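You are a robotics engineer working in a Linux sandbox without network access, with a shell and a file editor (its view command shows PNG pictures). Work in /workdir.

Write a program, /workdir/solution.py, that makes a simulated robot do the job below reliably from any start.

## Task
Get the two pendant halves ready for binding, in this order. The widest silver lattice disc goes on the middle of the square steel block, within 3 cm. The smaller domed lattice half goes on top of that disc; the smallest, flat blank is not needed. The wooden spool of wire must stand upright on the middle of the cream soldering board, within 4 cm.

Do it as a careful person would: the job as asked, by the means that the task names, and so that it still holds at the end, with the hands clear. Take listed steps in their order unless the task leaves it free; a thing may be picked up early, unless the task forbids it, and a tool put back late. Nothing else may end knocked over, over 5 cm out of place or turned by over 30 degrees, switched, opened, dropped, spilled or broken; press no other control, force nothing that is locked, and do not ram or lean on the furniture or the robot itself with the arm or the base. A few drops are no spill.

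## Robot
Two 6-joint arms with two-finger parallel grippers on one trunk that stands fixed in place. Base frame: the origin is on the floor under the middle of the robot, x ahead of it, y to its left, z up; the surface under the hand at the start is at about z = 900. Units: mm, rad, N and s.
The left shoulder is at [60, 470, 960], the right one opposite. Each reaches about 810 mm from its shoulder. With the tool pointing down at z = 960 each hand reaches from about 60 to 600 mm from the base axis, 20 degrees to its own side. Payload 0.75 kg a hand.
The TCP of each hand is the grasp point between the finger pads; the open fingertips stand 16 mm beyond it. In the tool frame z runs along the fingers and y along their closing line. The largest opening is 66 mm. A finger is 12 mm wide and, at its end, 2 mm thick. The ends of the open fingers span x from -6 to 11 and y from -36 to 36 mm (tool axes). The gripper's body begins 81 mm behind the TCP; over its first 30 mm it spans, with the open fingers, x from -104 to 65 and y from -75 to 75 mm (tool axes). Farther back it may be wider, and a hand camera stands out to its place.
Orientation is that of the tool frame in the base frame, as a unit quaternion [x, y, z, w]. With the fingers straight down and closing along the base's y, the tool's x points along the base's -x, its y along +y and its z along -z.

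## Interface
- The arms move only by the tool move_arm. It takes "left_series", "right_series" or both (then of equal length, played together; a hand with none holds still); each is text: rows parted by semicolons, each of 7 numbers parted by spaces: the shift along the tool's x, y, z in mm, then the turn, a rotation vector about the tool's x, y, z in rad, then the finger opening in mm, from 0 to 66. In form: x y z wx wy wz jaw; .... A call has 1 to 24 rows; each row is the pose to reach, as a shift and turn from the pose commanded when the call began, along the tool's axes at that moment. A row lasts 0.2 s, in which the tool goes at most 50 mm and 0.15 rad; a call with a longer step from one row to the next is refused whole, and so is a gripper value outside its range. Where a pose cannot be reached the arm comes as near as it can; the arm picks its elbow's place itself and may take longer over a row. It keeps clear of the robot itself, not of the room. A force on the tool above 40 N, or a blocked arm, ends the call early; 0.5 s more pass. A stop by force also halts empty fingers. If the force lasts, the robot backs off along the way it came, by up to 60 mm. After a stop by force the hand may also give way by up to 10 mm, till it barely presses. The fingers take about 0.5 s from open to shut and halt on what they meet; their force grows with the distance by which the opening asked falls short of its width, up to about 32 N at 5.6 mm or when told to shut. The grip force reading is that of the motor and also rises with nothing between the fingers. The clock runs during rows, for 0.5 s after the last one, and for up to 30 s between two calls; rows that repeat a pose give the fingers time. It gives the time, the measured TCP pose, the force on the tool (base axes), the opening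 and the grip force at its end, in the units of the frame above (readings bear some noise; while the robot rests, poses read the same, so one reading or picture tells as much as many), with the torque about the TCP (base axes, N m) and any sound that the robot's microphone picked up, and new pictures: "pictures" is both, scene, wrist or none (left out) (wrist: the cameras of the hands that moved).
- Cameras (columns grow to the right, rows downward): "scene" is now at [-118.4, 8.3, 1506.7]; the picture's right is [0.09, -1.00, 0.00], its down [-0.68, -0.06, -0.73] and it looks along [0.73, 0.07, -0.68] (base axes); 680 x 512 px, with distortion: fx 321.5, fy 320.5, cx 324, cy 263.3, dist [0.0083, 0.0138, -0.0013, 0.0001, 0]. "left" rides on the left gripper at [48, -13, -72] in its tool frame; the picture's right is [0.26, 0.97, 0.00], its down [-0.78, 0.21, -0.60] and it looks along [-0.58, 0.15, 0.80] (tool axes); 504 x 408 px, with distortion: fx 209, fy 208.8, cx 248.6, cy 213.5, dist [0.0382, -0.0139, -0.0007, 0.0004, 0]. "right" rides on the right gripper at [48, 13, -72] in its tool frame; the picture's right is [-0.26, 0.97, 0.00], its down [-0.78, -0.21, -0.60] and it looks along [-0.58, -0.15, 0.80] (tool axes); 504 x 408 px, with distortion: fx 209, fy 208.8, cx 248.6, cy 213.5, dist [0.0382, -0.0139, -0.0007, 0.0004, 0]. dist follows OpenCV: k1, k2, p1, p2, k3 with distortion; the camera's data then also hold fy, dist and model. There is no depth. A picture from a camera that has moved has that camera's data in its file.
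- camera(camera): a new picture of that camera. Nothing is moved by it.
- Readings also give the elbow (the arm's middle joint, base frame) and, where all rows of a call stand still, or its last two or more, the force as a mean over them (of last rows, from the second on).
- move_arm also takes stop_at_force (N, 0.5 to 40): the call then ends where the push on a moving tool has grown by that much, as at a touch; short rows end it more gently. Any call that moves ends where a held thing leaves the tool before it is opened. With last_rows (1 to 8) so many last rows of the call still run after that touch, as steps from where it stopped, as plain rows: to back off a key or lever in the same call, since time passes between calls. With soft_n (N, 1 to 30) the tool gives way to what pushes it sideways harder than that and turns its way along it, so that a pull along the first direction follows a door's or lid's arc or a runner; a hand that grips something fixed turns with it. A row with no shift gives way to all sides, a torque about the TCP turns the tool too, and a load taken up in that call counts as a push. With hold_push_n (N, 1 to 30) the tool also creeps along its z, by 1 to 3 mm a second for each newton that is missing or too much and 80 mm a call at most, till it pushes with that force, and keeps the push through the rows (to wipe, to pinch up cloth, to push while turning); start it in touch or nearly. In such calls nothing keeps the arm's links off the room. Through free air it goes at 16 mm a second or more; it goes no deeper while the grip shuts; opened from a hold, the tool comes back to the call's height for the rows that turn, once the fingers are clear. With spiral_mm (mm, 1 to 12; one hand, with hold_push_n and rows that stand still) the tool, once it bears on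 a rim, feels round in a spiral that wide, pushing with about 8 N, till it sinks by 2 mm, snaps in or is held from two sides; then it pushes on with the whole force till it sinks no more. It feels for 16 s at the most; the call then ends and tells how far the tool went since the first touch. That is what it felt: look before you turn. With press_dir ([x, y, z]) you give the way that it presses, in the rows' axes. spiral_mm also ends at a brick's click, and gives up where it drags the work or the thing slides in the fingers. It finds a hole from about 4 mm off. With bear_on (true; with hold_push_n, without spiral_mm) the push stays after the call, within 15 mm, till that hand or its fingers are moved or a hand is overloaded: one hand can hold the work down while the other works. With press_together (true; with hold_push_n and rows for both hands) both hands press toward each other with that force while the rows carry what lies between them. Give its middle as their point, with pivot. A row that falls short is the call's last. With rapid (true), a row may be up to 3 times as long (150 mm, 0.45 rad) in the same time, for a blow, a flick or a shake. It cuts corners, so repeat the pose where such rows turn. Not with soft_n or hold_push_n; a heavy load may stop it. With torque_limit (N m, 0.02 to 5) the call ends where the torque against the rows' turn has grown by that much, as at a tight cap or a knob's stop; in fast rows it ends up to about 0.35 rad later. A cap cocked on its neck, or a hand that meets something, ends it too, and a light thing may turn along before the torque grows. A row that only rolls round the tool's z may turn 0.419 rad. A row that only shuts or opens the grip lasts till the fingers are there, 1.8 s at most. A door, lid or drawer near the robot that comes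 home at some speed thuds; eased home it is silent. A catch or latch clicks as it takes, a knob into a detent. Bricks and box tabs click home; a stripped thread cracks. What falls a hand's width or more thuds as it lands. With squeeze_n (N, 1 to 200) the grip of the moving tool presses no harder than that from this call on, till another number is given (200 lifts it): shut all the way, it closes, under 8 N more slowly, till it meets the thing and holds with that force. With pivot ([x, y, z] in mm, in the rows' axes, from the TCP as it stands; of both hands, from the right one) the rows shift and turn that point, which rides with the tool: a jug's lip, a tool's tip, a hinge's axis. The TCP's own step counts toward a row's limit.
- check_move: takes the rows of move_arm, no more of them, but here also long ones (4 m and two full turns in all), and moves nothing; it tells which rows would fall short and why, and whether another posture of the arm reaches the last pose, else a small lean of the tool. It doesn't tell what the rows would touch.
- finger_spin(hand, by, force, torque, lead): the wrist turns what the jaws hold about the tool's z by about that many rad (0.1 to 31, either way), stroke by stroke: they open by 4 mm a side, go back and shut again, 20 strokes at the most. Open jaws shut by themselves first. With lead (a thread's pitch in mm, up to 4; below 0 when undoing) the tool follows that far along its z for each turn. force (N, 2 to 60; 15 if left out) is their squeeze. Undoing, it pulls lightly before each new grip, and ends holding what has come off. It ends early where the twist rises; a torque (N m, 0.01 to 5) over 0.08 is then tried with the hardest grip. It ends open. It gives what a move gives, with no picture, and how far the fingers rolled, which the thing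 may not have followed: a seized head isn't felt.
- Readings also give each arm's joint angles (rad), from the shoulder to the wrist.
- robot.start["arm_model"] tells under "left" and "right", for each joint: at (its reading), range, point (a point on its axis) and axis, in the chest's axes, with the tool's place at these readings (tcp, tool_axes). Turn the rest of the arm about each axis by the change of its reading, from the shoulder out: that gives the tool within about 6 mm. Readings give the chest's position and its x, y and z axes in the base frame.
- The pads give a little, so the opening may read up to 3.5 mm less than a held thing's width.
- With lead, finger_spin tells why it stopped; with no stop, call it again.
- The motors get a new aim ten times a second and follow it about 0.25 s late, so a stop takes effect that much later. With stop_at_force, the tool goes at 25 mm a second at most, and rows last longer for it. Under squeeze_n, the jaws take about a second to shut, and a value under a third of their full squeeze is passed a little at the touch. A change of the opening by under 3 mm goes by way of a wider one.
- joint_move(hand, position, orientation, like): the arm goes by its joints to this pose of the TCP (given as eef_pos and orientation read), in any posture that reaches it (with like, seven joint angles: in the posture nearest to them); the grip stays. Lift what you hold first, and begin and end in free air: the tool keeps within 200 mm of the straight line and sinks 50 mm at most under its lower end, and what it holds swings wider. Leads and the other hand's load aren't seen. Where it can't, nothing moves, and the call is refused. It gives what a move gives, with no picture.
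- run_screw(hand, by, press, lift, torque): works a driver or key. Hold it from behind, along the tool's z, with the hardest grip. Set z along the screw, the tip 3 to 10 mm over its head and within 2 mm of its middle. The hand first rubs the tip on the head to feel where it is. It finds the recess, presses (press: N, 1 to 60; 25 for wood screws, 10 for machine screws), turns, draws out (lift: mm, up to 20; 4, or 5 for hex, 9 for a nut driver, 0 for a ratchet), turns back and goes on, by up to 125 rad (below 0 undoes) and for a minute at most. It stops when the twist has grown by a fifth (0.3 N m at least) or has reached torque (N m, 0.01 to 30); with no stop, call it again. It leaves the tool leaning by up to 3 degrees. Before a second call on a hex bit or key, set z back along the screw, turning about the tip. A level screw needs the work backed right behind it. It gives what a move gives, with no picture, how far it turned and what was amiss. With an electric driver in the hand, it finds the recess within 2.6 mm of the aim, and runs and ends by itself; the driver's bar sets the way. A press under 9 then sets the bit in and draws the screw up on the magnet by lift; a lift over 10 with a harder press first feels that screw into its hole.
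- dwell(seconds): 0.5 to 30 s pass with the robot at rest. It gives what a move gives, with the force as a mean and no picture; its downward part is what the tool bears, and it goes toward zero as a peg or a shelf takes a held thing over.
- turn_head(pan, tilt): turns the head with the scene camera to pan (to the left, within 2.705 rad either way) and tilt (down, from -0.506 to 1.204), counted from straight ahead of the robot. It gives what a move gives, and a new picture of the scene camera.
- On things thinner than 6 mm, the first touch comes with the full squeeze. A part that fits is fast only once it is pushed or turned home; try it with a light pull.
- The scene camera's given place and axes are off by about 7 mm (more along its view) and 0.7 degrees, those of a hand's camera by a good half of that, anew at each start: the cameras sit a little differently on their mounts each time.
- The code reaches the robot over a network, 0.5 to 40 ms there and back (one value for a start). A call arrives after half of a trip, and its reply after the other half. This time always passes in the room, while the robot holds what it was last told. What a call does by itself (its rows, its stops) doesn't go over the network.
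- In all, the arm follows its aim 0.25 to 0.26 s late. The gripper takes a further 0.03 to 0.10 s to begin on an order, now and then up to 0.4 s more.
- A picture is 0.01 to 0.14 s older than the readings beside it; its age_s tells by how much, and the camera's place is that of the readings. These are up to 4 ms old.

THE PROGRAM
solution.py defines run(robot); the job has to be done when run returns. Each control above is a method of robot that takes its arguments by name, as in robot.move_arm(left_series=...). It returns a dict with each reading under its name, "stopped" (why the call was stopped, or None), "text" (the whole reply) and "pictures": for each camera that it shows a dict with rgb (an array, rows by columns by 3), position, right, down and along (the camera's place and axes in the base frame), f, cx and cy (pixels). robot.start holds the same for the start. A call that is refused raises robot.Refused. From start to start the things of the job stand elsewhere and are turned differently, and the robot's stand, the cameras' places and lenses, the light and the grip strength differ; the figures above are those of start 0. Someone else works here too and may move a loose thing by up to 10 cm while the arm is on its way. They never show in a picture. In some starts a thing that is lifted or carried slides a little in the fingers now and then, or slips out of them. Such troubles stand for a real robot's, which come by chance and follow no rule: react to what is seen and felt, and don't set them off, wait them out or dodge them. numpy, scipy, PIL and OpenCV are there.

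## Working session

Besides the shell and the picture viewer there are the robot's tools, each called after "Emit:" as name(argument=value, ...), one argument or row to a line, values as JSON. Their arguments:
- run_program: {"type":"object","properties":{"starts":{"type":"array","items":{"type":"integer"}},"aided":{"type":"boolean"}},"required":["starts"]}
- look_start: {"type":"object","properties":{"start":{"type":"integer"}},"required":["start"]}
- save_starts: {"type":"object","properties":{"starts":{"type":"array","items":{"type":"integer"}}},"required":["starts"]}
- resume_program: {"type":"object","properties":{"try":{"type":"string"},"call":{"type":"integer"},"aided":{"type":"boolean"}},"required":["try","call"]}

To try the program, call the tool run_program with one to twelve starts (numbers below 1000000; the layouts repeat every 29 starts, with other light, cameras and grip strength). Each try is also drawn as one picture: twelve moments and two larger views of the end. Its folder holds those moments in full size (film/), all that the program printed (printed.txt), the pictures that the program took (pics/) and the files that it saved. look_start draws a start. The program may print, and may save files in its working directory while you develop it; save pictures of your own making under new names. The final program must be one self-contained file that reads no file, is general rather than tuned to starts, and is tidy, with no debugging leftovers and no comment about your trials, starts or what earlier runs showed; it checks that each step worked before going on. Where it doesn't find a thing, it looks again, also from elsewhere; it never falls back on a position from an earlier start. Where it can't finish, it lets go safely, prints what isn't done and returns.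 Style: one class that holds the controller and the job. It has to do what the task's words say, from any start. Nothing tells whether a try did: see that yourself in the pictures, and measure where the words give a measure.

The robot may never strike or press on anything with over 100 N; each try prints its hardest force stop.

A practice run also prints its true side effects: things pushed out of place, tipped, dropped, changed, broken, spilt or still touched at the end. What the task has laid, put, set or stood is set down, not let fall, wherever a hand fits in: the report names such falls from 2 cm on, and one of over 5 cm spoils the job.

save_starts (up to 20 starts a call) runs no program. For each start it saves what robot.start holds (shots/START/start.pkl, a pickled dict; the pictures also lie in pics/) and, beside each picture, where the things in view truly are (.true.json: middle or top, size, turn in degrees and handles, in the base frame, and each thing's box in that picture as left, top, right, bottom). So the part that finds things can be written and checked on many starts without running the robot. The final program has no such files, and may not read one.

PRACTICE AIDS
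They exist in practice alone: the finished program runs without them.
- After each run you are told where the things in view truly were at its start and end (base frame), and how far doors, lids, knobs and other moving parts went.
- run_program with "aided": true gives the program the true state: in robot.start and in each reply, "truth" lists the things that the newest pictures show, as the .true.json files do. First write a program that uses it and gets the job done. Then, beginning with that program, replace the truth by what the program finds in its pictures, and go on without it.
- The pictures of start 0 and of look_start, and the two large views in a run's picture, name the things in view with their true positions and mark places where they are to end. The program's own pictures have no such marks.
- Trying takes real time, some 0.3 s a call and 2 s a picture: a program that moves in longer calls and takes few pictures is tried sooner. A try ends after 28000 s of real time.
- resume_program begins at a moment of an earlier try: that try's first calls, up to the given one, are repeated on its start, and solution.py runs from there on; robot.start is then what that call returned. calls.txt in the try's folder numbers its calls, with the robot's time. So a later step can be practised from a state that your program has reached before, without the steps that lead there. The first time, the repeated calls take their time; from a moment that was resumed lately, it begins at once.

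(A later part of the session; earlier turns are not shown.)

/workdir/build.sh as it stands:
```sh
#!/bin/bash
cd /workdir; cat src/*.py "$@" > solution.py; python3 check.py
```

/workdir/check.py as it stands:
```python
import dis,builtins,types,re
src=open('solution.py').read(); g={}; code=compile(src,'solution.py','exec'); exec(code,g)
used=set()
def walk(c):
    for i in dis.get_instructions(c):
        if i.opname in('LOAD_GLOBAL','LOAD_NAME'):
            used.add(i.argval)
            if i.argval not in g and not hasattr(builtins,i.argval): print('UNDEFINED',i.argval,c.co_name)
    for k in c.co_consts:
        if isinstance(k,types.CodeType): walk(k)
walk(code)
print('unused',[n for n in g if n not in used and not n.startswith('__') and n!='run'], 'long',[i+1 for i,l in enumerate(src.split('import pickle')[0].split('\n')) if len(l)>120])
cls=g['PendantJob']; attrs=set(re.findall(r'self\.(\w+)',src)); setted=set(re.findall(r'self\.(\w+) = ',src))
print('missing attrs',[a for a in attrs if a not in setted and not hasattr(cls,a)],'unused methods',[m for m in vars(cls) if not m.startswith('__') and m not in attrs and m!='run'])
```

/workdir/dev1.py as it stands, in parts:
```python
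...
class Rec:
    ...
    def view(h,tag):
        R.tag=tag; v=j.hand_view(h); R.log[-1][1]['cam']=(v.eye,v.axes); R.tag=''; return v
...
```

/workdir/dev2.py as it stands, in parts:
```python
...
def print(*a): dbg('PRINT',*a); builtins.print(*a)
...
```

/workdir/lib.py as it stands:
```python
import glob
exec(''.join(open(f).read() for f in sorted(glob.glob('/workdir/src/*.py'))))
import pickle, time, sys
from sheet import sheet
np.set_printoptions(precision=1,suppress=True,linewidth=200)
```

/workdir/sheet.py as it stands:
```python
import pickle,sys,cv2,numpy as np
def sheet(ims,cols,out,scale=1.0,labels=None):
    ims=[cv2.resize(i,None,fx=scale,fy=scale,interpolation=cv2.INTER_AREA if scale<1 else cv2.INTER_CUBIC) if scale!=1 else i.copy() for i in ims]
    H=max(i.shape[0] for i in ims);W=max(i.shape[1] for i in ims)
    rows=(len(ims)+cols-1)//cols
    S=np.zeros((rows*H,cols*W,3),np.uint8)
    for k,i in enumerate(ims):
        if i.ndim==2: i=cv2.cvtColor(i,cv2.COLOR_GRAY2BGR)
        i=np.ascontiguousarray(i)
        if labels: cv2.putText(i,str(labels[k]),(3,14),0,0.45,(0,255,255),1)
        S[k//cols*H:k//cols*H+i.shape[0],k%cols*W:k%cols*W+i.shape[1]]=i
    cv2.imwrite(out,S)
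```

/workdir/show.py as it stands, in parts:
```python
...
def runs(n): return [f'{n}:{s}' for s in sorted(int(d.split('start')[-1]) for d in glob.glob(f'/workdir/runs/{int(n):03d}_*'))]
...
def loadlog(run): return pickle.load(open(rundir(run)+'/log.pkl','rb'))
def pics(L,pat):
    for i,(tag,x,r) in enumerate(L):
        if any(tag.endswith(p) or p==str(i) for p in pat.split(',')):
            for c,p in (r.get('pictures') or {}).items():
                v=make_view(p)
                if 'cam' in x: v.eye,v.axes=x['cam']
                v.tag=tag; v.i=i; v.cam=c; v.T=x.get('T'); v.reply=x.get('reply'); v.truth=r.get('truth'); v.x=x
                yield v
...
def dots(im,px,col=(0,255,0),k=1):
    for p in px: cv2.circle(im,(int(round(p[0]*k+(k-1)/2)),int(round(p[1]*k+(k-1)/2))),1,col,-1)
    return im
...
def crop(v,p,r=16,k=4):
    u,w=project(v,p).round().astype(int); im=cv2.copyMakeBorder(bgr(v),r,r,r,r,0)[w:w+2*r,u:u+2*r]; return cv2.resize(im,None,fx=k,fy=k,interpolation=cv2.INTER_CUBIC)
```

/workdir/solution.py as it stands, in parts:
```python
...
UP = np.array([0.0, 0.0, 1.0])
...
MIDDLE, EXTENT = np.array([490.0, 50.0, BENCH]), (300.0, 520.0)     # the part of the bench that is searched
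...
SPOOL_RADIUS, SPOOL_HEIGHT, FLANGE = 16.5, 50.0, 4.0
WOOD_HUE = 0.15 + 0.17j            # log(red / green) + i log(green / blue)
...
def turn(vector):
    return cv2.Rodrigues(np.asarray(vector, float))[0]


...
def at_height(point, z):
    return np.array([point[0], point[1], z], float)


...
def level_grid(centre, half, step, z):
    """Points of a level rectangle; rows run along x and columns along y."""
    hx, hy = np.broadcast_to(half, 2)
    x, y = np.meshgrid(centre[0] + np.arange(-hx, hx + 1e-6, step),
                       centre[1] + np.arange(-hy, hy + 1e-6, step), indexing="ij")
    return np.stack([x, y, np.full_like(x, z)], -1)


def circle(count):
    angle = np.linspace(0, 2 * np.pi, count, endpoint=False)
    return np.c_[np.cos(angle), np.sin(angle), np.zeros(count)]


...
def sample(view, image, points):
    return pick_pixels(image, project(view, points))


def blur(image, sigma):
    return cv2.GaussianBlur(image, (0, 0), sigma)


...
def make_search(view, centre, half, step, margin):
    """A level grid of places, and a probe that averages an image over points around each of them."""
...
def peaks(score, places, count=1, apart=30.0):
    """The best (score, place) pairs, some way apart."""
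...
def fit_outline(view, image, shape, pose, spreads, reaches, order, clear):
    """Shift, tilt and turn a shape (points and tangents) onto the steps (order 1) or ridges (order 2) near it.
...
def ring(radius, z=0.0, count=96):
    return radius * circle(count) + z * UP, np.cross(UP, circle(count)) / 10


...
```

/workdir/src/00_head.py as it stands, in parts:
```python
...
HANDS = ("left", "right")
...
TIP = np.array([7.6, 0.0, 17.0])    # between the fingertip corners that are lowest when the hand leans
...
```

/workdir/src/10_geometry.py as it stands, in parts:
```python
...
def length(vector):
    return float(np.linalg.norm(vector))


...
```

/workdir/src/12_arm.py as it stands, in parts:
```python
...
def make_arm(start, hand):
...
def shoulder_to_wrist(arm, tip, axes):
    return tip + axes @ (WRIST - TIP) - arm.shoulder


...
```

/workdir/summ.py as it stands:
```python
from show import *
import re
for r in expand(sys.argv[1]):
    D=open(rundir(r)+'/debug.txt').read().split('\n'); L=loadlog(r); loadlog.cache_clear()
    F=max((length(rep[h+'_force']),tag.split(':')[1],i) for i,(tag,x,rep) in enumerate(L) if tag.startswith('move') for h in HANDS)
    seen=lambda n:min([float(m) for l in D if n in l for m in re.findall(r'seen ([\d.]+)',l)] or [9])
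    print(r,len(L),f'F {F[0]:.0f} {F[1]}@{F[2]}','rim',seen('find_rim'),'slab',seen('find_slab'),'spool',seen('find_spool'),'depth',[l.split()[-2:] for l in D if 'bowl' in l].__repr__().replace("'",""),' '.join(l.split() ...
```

```bash
cd /workdir && cat > t19.py <<'E'
from show import *
np.set_printoptions(precision=2,suppress=True,linewidth=160)
rows=[]
for r in runs(9):
    L=loadlog(r); st=L[0][2]; arms={h:make_arm(st,h) for h in HANDS}
    for i,(tag,x,rep) in enumerate(L):
        if tag.startswith('move'):
            h='left' if 'left_series' in x['kw'] else 'right'; R=Rotation.from_quat(rep[h+'_orientation']).as_matrix()
            tip=np.array(rep[h+'_eef_pos'])+R@TIP
            rows.append((length(shoulder_to_wrist(arms[h],tip,R)),length(rep[h+'_force'])))
            if rep['stopped'] and 'left the tool' not in rep['stopped']: print(r,i,rows[-3:],rep['stopped'])
    loadlog.cache_clear()
rows=np.array(rows)
for a in range(520,612,8):
    m=(rows[:,0]>=a)&(rows[:,0]<a+8)
    if m.any(): print(a,m.sum(),rows[m,1].max().round(1))
print(np.array(st['arm_model']['left']['range']).T, np.array(st['arm_model']['right']['range']).T, np.array(st['arm_model']['left']['axis']).T,st['arm_model']['left']['at'],sep='\n')
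E
python3 t19.py; python3 summ.py 9 | cut -c1-260; grep plan_grip runs/009_start12/debug.txt
```

```text
9:12 58 [(597.8212377035961, 26.251666613759973), (597.6125097488244, 15.06154042586614), (597.1269063098848, 14.678555787270083)] stopped in row 2 (left hand): the force on the tool passed its limit at 40 N (the readings are from after the stop); the commanded pose is now the measured one
520 46 25.9
528 10 24.8
536 10 23.0
544 33 28.7
552 56 29.8
560 94 29.6
568 77 33.5
576 75 33.2
584 46 34.4
592 23 35.7
[[-3.05 -1.82  0.    0.03 -3.05 -1.83 -3.05]
 [ 3.05  1.22  0.    3.11  3.05  2.2   3.05]]
[[-3.05 -1.82  0.    0.03 -3.05 -1.83 -3.05]
 [ 3.05  1.22  0.    3.11  3.05  2.2   3.05]]
[[ 0.   -0.74  0.   -0.74 -0.67 -0.74  0.03]
 [ 0.    0.68  0.    0.68 -0.73  0.68  0.03]
 [-1.    0.    0.    0.   -0.11 -0.    1.  ]]
[-0.82851, 0.04957, 0.0, 1.41511, 0.00017, 1.71426, -0.82816]
9:1 234 F 34 grasp/set_jaw@83 rim 0.0 slab 0.84 spool 0.09 depth [[-10.0, 0.07], [3.5, 0.94], [6.75, 0.93]] l0.45 l0.45 l0.45 l0.65 l0.60 l0.60 l0.60 l0.60 l0.60 l0.60 l0.60 l0.60 l0.60 l0.60 l0.60 l0.60 l0.60 l0.60 l0.60 l0.60 l0.60 l0.60 l0.60 top 961
9:2 114 F 34 confirm/look_down_on/follow@32 rim 0.11 slab 0.49 spool 0.76 depth [[3.25, 0.86], [7.25, 0.86], [7.25, 0.85]] l0.65 l0.65 l0.65 l0.60 top 954
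9:3 224 F 28 confirm/look_down_on/follow@219 rim 0.06 slab 0.77 spool 0.82 depth [[3.25, 0.92], [3.25, 0.93], [3.25, 0.92], [7.0, 0.87], [7.0, 0.86], [7.0, 0.87], [7.0, 0.87], [7.0, 0.86], [6.75, 0.86], [6.75, 0.86], [7.0, 0.86]] l0.45 l0.45 l0.45 l0.45 l0.45 
9:4 96 F 29 surround_spool/reach/follow@72 rim 0.45 slab 0.56 spool 0.76 depth [[3.5, 0.91], [7.0, 0.90]] l0.45 l0.45 r0.70 top 961
9:5 112 F 31 confirm/look_down_on/follow@86 rim 0.02 slab 0.57 spool 0.78 depth [[3.5, 0.93], [7.0, 0.92], [5.25, 0.93]] l0.45 l0.50 l0.45 l0.45 r0.60 top 953
9:6 103 F 33 confirm/look_down_on/follow@35 rim 0.52 slab 0.51 spool 0.77 depth [[3.25, 0.94], [6.75, 0.88]] l0.45 l0.45 l0.60 top 956
9:7 101 F 33 confirm/look_down_on/follow@64 rim 0.55 slab 0.6 spool 0.84 depth [[3.25, 0.92], [7.0, 0.88]] l0.45 l0.45 l1.00 top 963
9:8 223 F 33 surround_spool/reach/follow@77 rim 0.54 slab 0.64 spool 0.14 depth [[3.25, 0.88], [7.0, 0.87]] l0.45 l0.45 l0.95 r0.60 r0.60 r0.60 r0.60 r0.60 r0.60 r0.60 r0.60 r0.60 r0.60 r0.60 r0.60 r0.60 r0.60 r0.60 r0.60 r0.60 r0.60 r0.60 r0.60 r0.60 top 948
9:9 99 F 30 examine/look_down_on/follow@72 rim 0.5 slab 0.61 spool 0.79 depth [[3.25, 0.92], [7.0, 0.88]] l0.45 l0.45 r0.60 top 952
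9:12 149 F 36 hover/reach/follow@53 rim 0.61 slab 0.7 spool 0.85 depth [[3.25, 0.91], [7.0, 0.89], [6.75, 0.89]] l0.70 l0.70 l0.70 r0.70 top 947
9:17 103 F 34 examine/look_down_on/follow@39 rim 0.07 slab 0.75 spool 0.74 depth [[3.25, 0.92], [7.0, 0.90]] l0.75 l0.75 l0.75 r0.60 top 953
9:22 349 F 20 examine/look_down_on/follow@257 rim 0.9 slab 0.99 spool 9 depth [[3.25, 0.90], [3.25, 0.92], [3.5, 0.91], [3.25, 0.91], [3.5, 0.91], [3.25, 0.91], [3.25, 0.92], [3.5, 0.90], [3.25, 0.91], [3.5, 0.91], [3.5, 0.91], [3.25, 0.91], [3.25, 0.91], [3.5
   * plan_grip disc left cost 1.07 lean 0.70 head -0.95 -0.55
   * plan_grip dome left cost 1.00 lean 0.70 head -0.87 -0.55
   * plan_grip dome left cost 1.00 lean 0.70 head -0.87 -0.55
   * plan_grip spool right cost 1.04 lean 0.70 head 0.78 0.66
```

```bash
cd /workdir && cat > t20.py <<'E'
from show import *
ims=[];lab=[]
for r,idx in (('9:1','88,89,92,94'),('9:8','93,96')):
    for v in pics(loadlog(r),idx):
        p=np.array(v.T['binding wire spool']['centre'])
        ims.append(crop(v,p,24,8) if v.cam=='scene' else crop(v,p,96,2)); lab.append(f'{r} {v.i}')
        print(r,v.i,v.T['binding wire spool'])
sheet(ims,3,'v/a.png',1.0,labels=lab)
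E
python3 t20.py | cut -c1-250
```

```text
9:1 88 {'name': 'binding wire spool', 'centre': [564.0, 53.0, 917.0], 'size': [33.0, 33.0, 50.0], 'yaw': -130.0, 'tilt': 90, 'foot_top_z': [893.0, 940.0]}
9:1 89 {'name': 'binding wire spool', 'centre': [564.0, 53.0, 917.0], 'size': [33.0, 33.0, 50.0], 'yaw': -130.0, 'tilt': 90, 'foot_top_z': [893.0, 940.0]}
9:1 92 {'name': 'binding wire spool', 'centre': [564.0, 53.0, 917.0], 'size': [33.0, 33.0, 50.0], 'yaw': -130.0, 'tilt': 90, 'foot_top_z': [893.0, 940.0]}
9:1 94 {'name': 'binding wire spool', 'centre': [564.0, 53.0, 917.0], 'size': [33.0, 33.0, 50.0], 'yaw': -130.0, 'tilt': 90, 'foot_top_z': [893.0, 940.0]}
9:8 93 {'name': 'binding wire spool', 'centre': [324.0, -100.0, 931.0], 'size': [33.0, 33.0, 50.0], 'yaw': 29.0, 'tilt': 90, 'foot_top_z': [908.0, 953.0]}
9:8 96 {'name': 'binding wire spool', 'centre': [324.0, -100.0, 931.0], 'size': [33.0, 33.0, 50.0], 'yaw': 29.0, 'tilt': 90, 'foot_top_z': [908.0, 953.0]}
```

View /workdir/v/a.png

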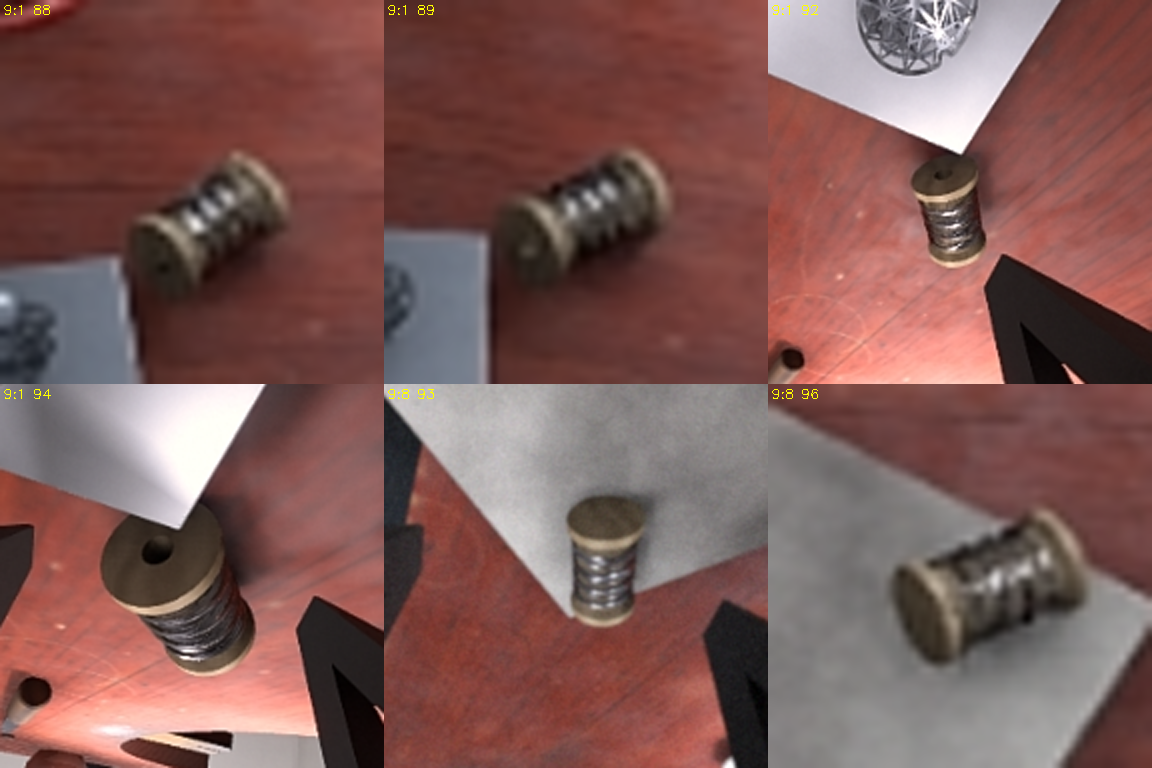

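```bash
cd /workdir && cp -r src src_v9 && cat > src/24_spool.py <<'E'


# ------------------------------------------------------------------- spool

def log_colours(view):
    """Redness, yellowness and brightness, as logarithms so that a colour cast only offsets them."""
    red, green, blue = np.moveaxis(np.log(blur(view.rgb, 0.6) + 12), -1, 0)
    return red - green, green - blue, (red + green) / 2


def standing_marks(toward):
    """Points, from the foot, at which a standing spool shows a wooden round with a hole, over grey wire."""
    top, across = SPOOL_HEIGHT * UP, np.cross(UP, toward)
    wire = np.array([12 * toward + side * across + z * UP for side in (-8, 0, 8) for z in (14, 24, 34)])
    return SimpleNamespace(wood=top + 10 * circle(12), around=top + 26 * circle(24), dark=top[None], wire=wire,
                           across=across, axis=UP, middle=top / 2)


def lying_marks(axis):
    """Points, from the ground under its middle, at which a lying spool shows two lit rims with wire between."""
    middle, across = SPOOL_RADIUS * UP, np.cross(UP, axis)
    arc = np.array([np.sin(angle) * across + np.cos(angle) * UP for angle in np.linspace(-0.55, 0.55, 6)])
    rim = (SPOOL_HEIGHT - FLANGE) / 2
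    wood, around, wire = (np.vstack([middle + shift * axis + radius * arc for shift in shifts])
                          for radius, shifts in ((SPOOL_RADIUS, (-rim, rim)), (27, (-rim, -8, 8, rim)),
                                                 (SPOOL_RADIUS - 3, (-10, 0, 10))))
    around = np.array([middle + shift * axis + side * 27 * across for side in (-1, 1)
                       for shift in np.linspace(-rim, rim, 12)])
    return SimpleNamespace(wood=wood, around=around, dark=wire, wire=wire, across=across, axis=axis, middle=middle)


def search_spool(view, guess, half, lying, rises=(0.0,), count=1):
    """The best (score, foot, marks) for the spool; clear ones score over 1.5."""
    redness, yellowness, brightness = log_colours(view)
    glint = blur(np.abs(brightness - blur(brightness, 5 * view.lens[0, 0] / length(view.eye - guess))), 1.0)
    places, probe = make_search(view, guess, half, 2.0, 50)
    toward = at_height(view.eye - guess, 0) / length((view.eye - guess)[:2])
    shapes = [lying_marks(axis) for axis in circle(36)[:18]] if lying else [standing_marks(toward)]

    def hue(points):
        return probe(redness, points) + 1j * probe(yellowness, points)

    found = []
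    for marks, rise in product(shapes, rises):
        wood, around, dark, wire = (points + rise * UP for points in (marks.wood, marks.around, marks.dark, marks.wire))
        quarters = np.array([hue(part) for part in np.split(wood, 4)])
        face, body = quarters.mean(0), hue(wire)
        unlike = np.sort([np.abs(hue(part) - face) for part in np.split(around, 8)], 0)
        beside = np.minimum(*(probe(glint, wire + side * 34 * marks.across) for side in (-1, 1)))
        signs = [2.2 - np.abs(quarters - WOOD_HUE).max(0) / 0.13,
                 unlike[1:4].mean(0) / 0.1,
                 (face - body).imag / 0.07,
                 2.5 - np.abs(body) / 0.2,
                 (probe(glint, wire) - beside) / 0.09,
                 (probe(brightness, wood) - probe(brightness, dark)) / 0.15]
        score = np.min(signs, 0) + 0.25 * np.minimum(signs, 2.0).mean(0)
        found += [(*peak, marks) for peak in peaks(score, places + rise * UP, count)]
        DEBUG.append((score.max(), np.array(signs).reshape(6,-1)[:,score.argmax()]))
    best = []
    for option in sorted(found, key=lambda option: -option[0]):
        if all(length(option[1] - other[1]) > 30 for other in best):
            best.append(option)
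    return best[:count]
DEBUG=[]

def find_spool(view, guess, half, lying=False):
    """The spool's foot, from its flanges' outlines in a near view, and the axis to the end that faces the eye."""
    score, foot, marks = search_spool(view, guess, half, lying, (-16, -8, 0, 8, 16))[0]
    redness, yellowness, brightness = log_colours(view)
    face = [sample(view, image, (foot + marks.wood)[None]).mean() for image in (redness, yellowness)]
    wood = -np.minimum(np.hypot(redness - face[0], 2 * np.minimum(yellowness - face[1], 0)), 0.4)
    sight = view.eye - foot - marks.middle
    axis = marks.axis * np.sign(marks.axis @ sight)
    frame = np.array([marks.across, np.cross(axis, marks.across), axis])
    rim, tangents = (part @ frame for part in ring(SPOOL_RADIUS, 0, 64))
    near, end = rim @ sight > 0, axis * SPOOL_HEIGHT / 2
    shape = (marks.middle + np.vstack([rim + end - np.outer(near, FLANGE * axis), rim[near] - end]),
             np.vstack([tangents, tangents[near]]))
    spool = fit_outline(view, wood, shape, [*foot, 0, 0, 0], [20, 20, 20, 0.02, 0.02, 0.2 if lying else 1e-3],
                        (8, 6, 4, 3), 1, 0.02)
    frame = frame @ turn(UP * spool.yaw).T
    end = sample(view, brightness, spool.centre + marks.middle + level_grid([0, 0], 9, 1.0, SPOOL_HEIGHT / 2) @ frame)
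    spool.score, spool.axis = score, frame[2]
    spool.hole = np.median(end) - blur(end, 1.2)[5:-5, 5:-5].min()
    spool.real = score > 1.1 and spool.seen > 0.45 and abs(spool.centre[2] - guess[2]) < 22
    return spool
E
cat > t21.py <<'E'
from show import *
import solution as S
np.set_printoptions(precision=1,suppress=True,linewidth=160)
ims=[]
for r,idx in (('9:1','88,89,92,94'),('9:8','93,96')):
    for v in pics(loadlog(r),idx):
        p=np.array(v.T['binding wire spool']['centre'])-16.5*UP
        S.DEBUG.clear()
        if v.cam=='scene':
            print(r,v.i,p,[(round(s,2),f,m.axis[:2]) for s,f,m in search_spool(v,MIDDLE,EXTENT,True,count=3)],max(S.DEBUG,key=lambda d:d[0])[1])
        else:
            s=find_spool(v,p+[5,5,0],44,True); print(r,v.i,p,s.centre,s.axis,'seen %.2f score %.2f hole %.2f'%(s.seen,s.score,s.hole),max(S.DEBUG,key=lambda d:d[0])[1])
            s2=find_spool(v,p+[5,5,0],44); print('    as standing',s2.real,s2.centre,s2.seen,s2.score)
            v.rgb=dots(v.rgb.copy(),s.pixels[::2]); ims.append(crop(v,p+16*UP,80,2))
sheet(ims,3,'v/a.png',1.0)
E
head -12 lib.py; bash build.sh; python3 t21.py | sed 's/array//g'
```

```text
import glob
exec(''.join(open(f).read() for f in sorted(glob.glob('/workdir/src/*.py'))))
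import pickle, time, sys
from sheet import sheet
np.set_printoptions(precision=1,suppress=True,linewidth=200)
UNDEFINED is_spool examine
UNDEFINED is_spool examine
UNDEFINED is_spool confirm
unused [] long []
missing attrs [] unused methods []Traceback (most recent call last):
  File "/workdir/t21.py", line 10, in <module>
    print(r,v.i,p,[(round(s,2),f,m.axis[:2]) for s,f,m in search_spool(v,MIDDLE,EXTENT,True,count=3)],max(S.DEBUG,key=lambda d:d[0])[1])
                                                                                                      ~~~^^^^^^^^^^^^^^^^^^^^^^^^^^^
ValueError: max() iterable argument is empty
```

View /workdir/v/a.png

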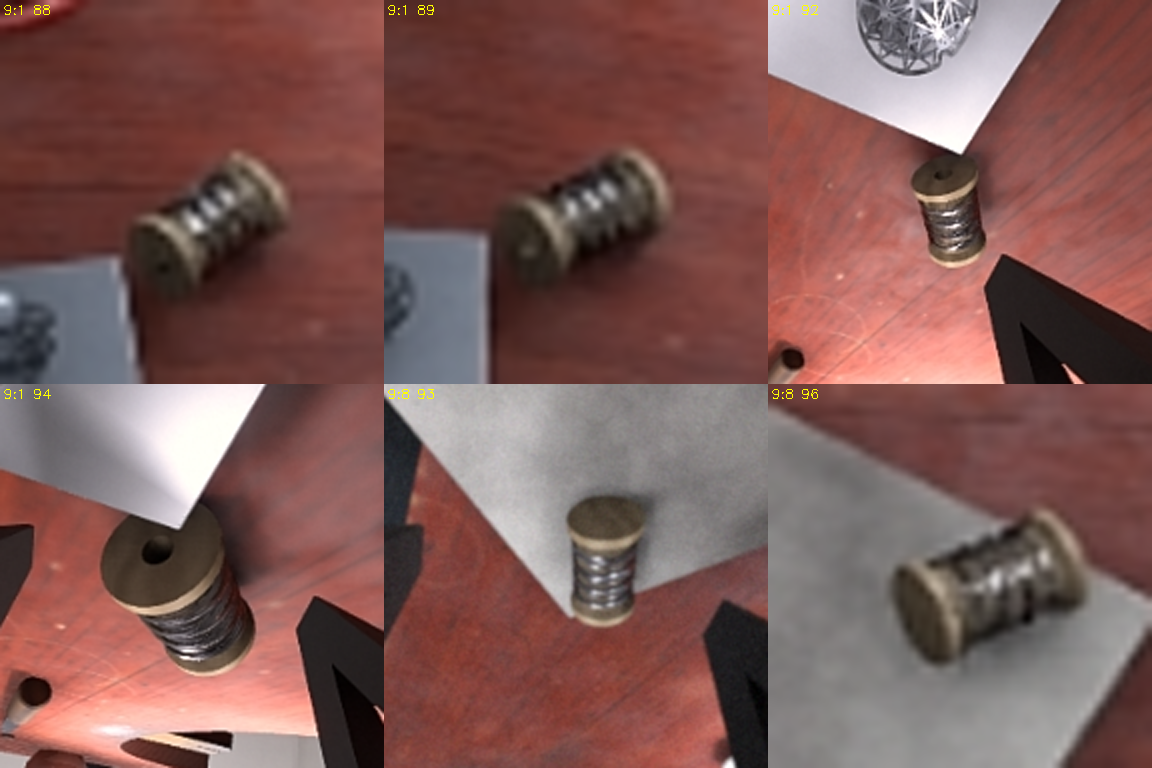

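```bash
cd /workdir && sed -i '/import solution/d; s/S\.DEBUG/DEBUG/g' t21.py && python3 t21.py | sed 's/array//g'
```

```text
9:1 88 [564.   53.  900.5] [(1.52, ([548.,  48., 900.]), ([-0.8,  0.6])), (1.44, ([ 688., -236.,  900.]), ([-0.8,  0.6])), (1.16, ([ 678., -318.,  900.]), ([0.8, 0.6]))] [1.1 3.1 1.2 2.  1.9 1.5]
9:1 89 [564.   53.  900.5] [(1.67, ([548.,  48., 900.]), ([-0.8,  0.6])), (1.5, ([ 686., -230.,  900.]), ([-0.8,  0.6])), (1.17, ([ 668., -316.,  900.]), ([0.6, 0.8]))] [1.5 3.  1.3 2.2 1.7 1.6]
9:1 92 [564.   53.  900.5] [565.2  43.8 908. ] [-0.8  0.6  0. ] seen 0.83 score 2.30 hole 0.44 [1.8 2.7 1.8 1.9 1.8 2.2]
    as standing False [555.4  49.9 863.8] 0.5416666666666666 1.860638976097107
9:1 94 [564.   53.  900.5] [566.1  49.3 906.3] [-0.8  0.6  0. ] seen 0.77 score 2.35 hole 1.20 [1.9 2.1 2.5 2.  1.9 2.2]
    as standing False [552.6  56.1 876.4] 0.21875 1.9958151578903198
9:8 93 [ 324.  -100.   914.5] [333.  -90.2 911.5] [-0.5  0.9  0. ] seen 0.75 score 1.95 hole 0.05 [1.8 1.9 2.5 2.2 1.5 1.8]
    as standing False [313.  -55.6 923.4] 0.3125 0.8357429504394531
9:8 96 [ 324.  -100.   914.5] [(1.58, ([ 330., -110.,  900.]), ([-0.5,  0.9])), (1.33, ([ 700., -202.,  900.]), ([-0.8,  0.6])), (1.11, ([ 674., -286.,  900.]), ([0.6, 0.8]))] [1.6 1.7 1.2 2.  1.3 1.5]
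```

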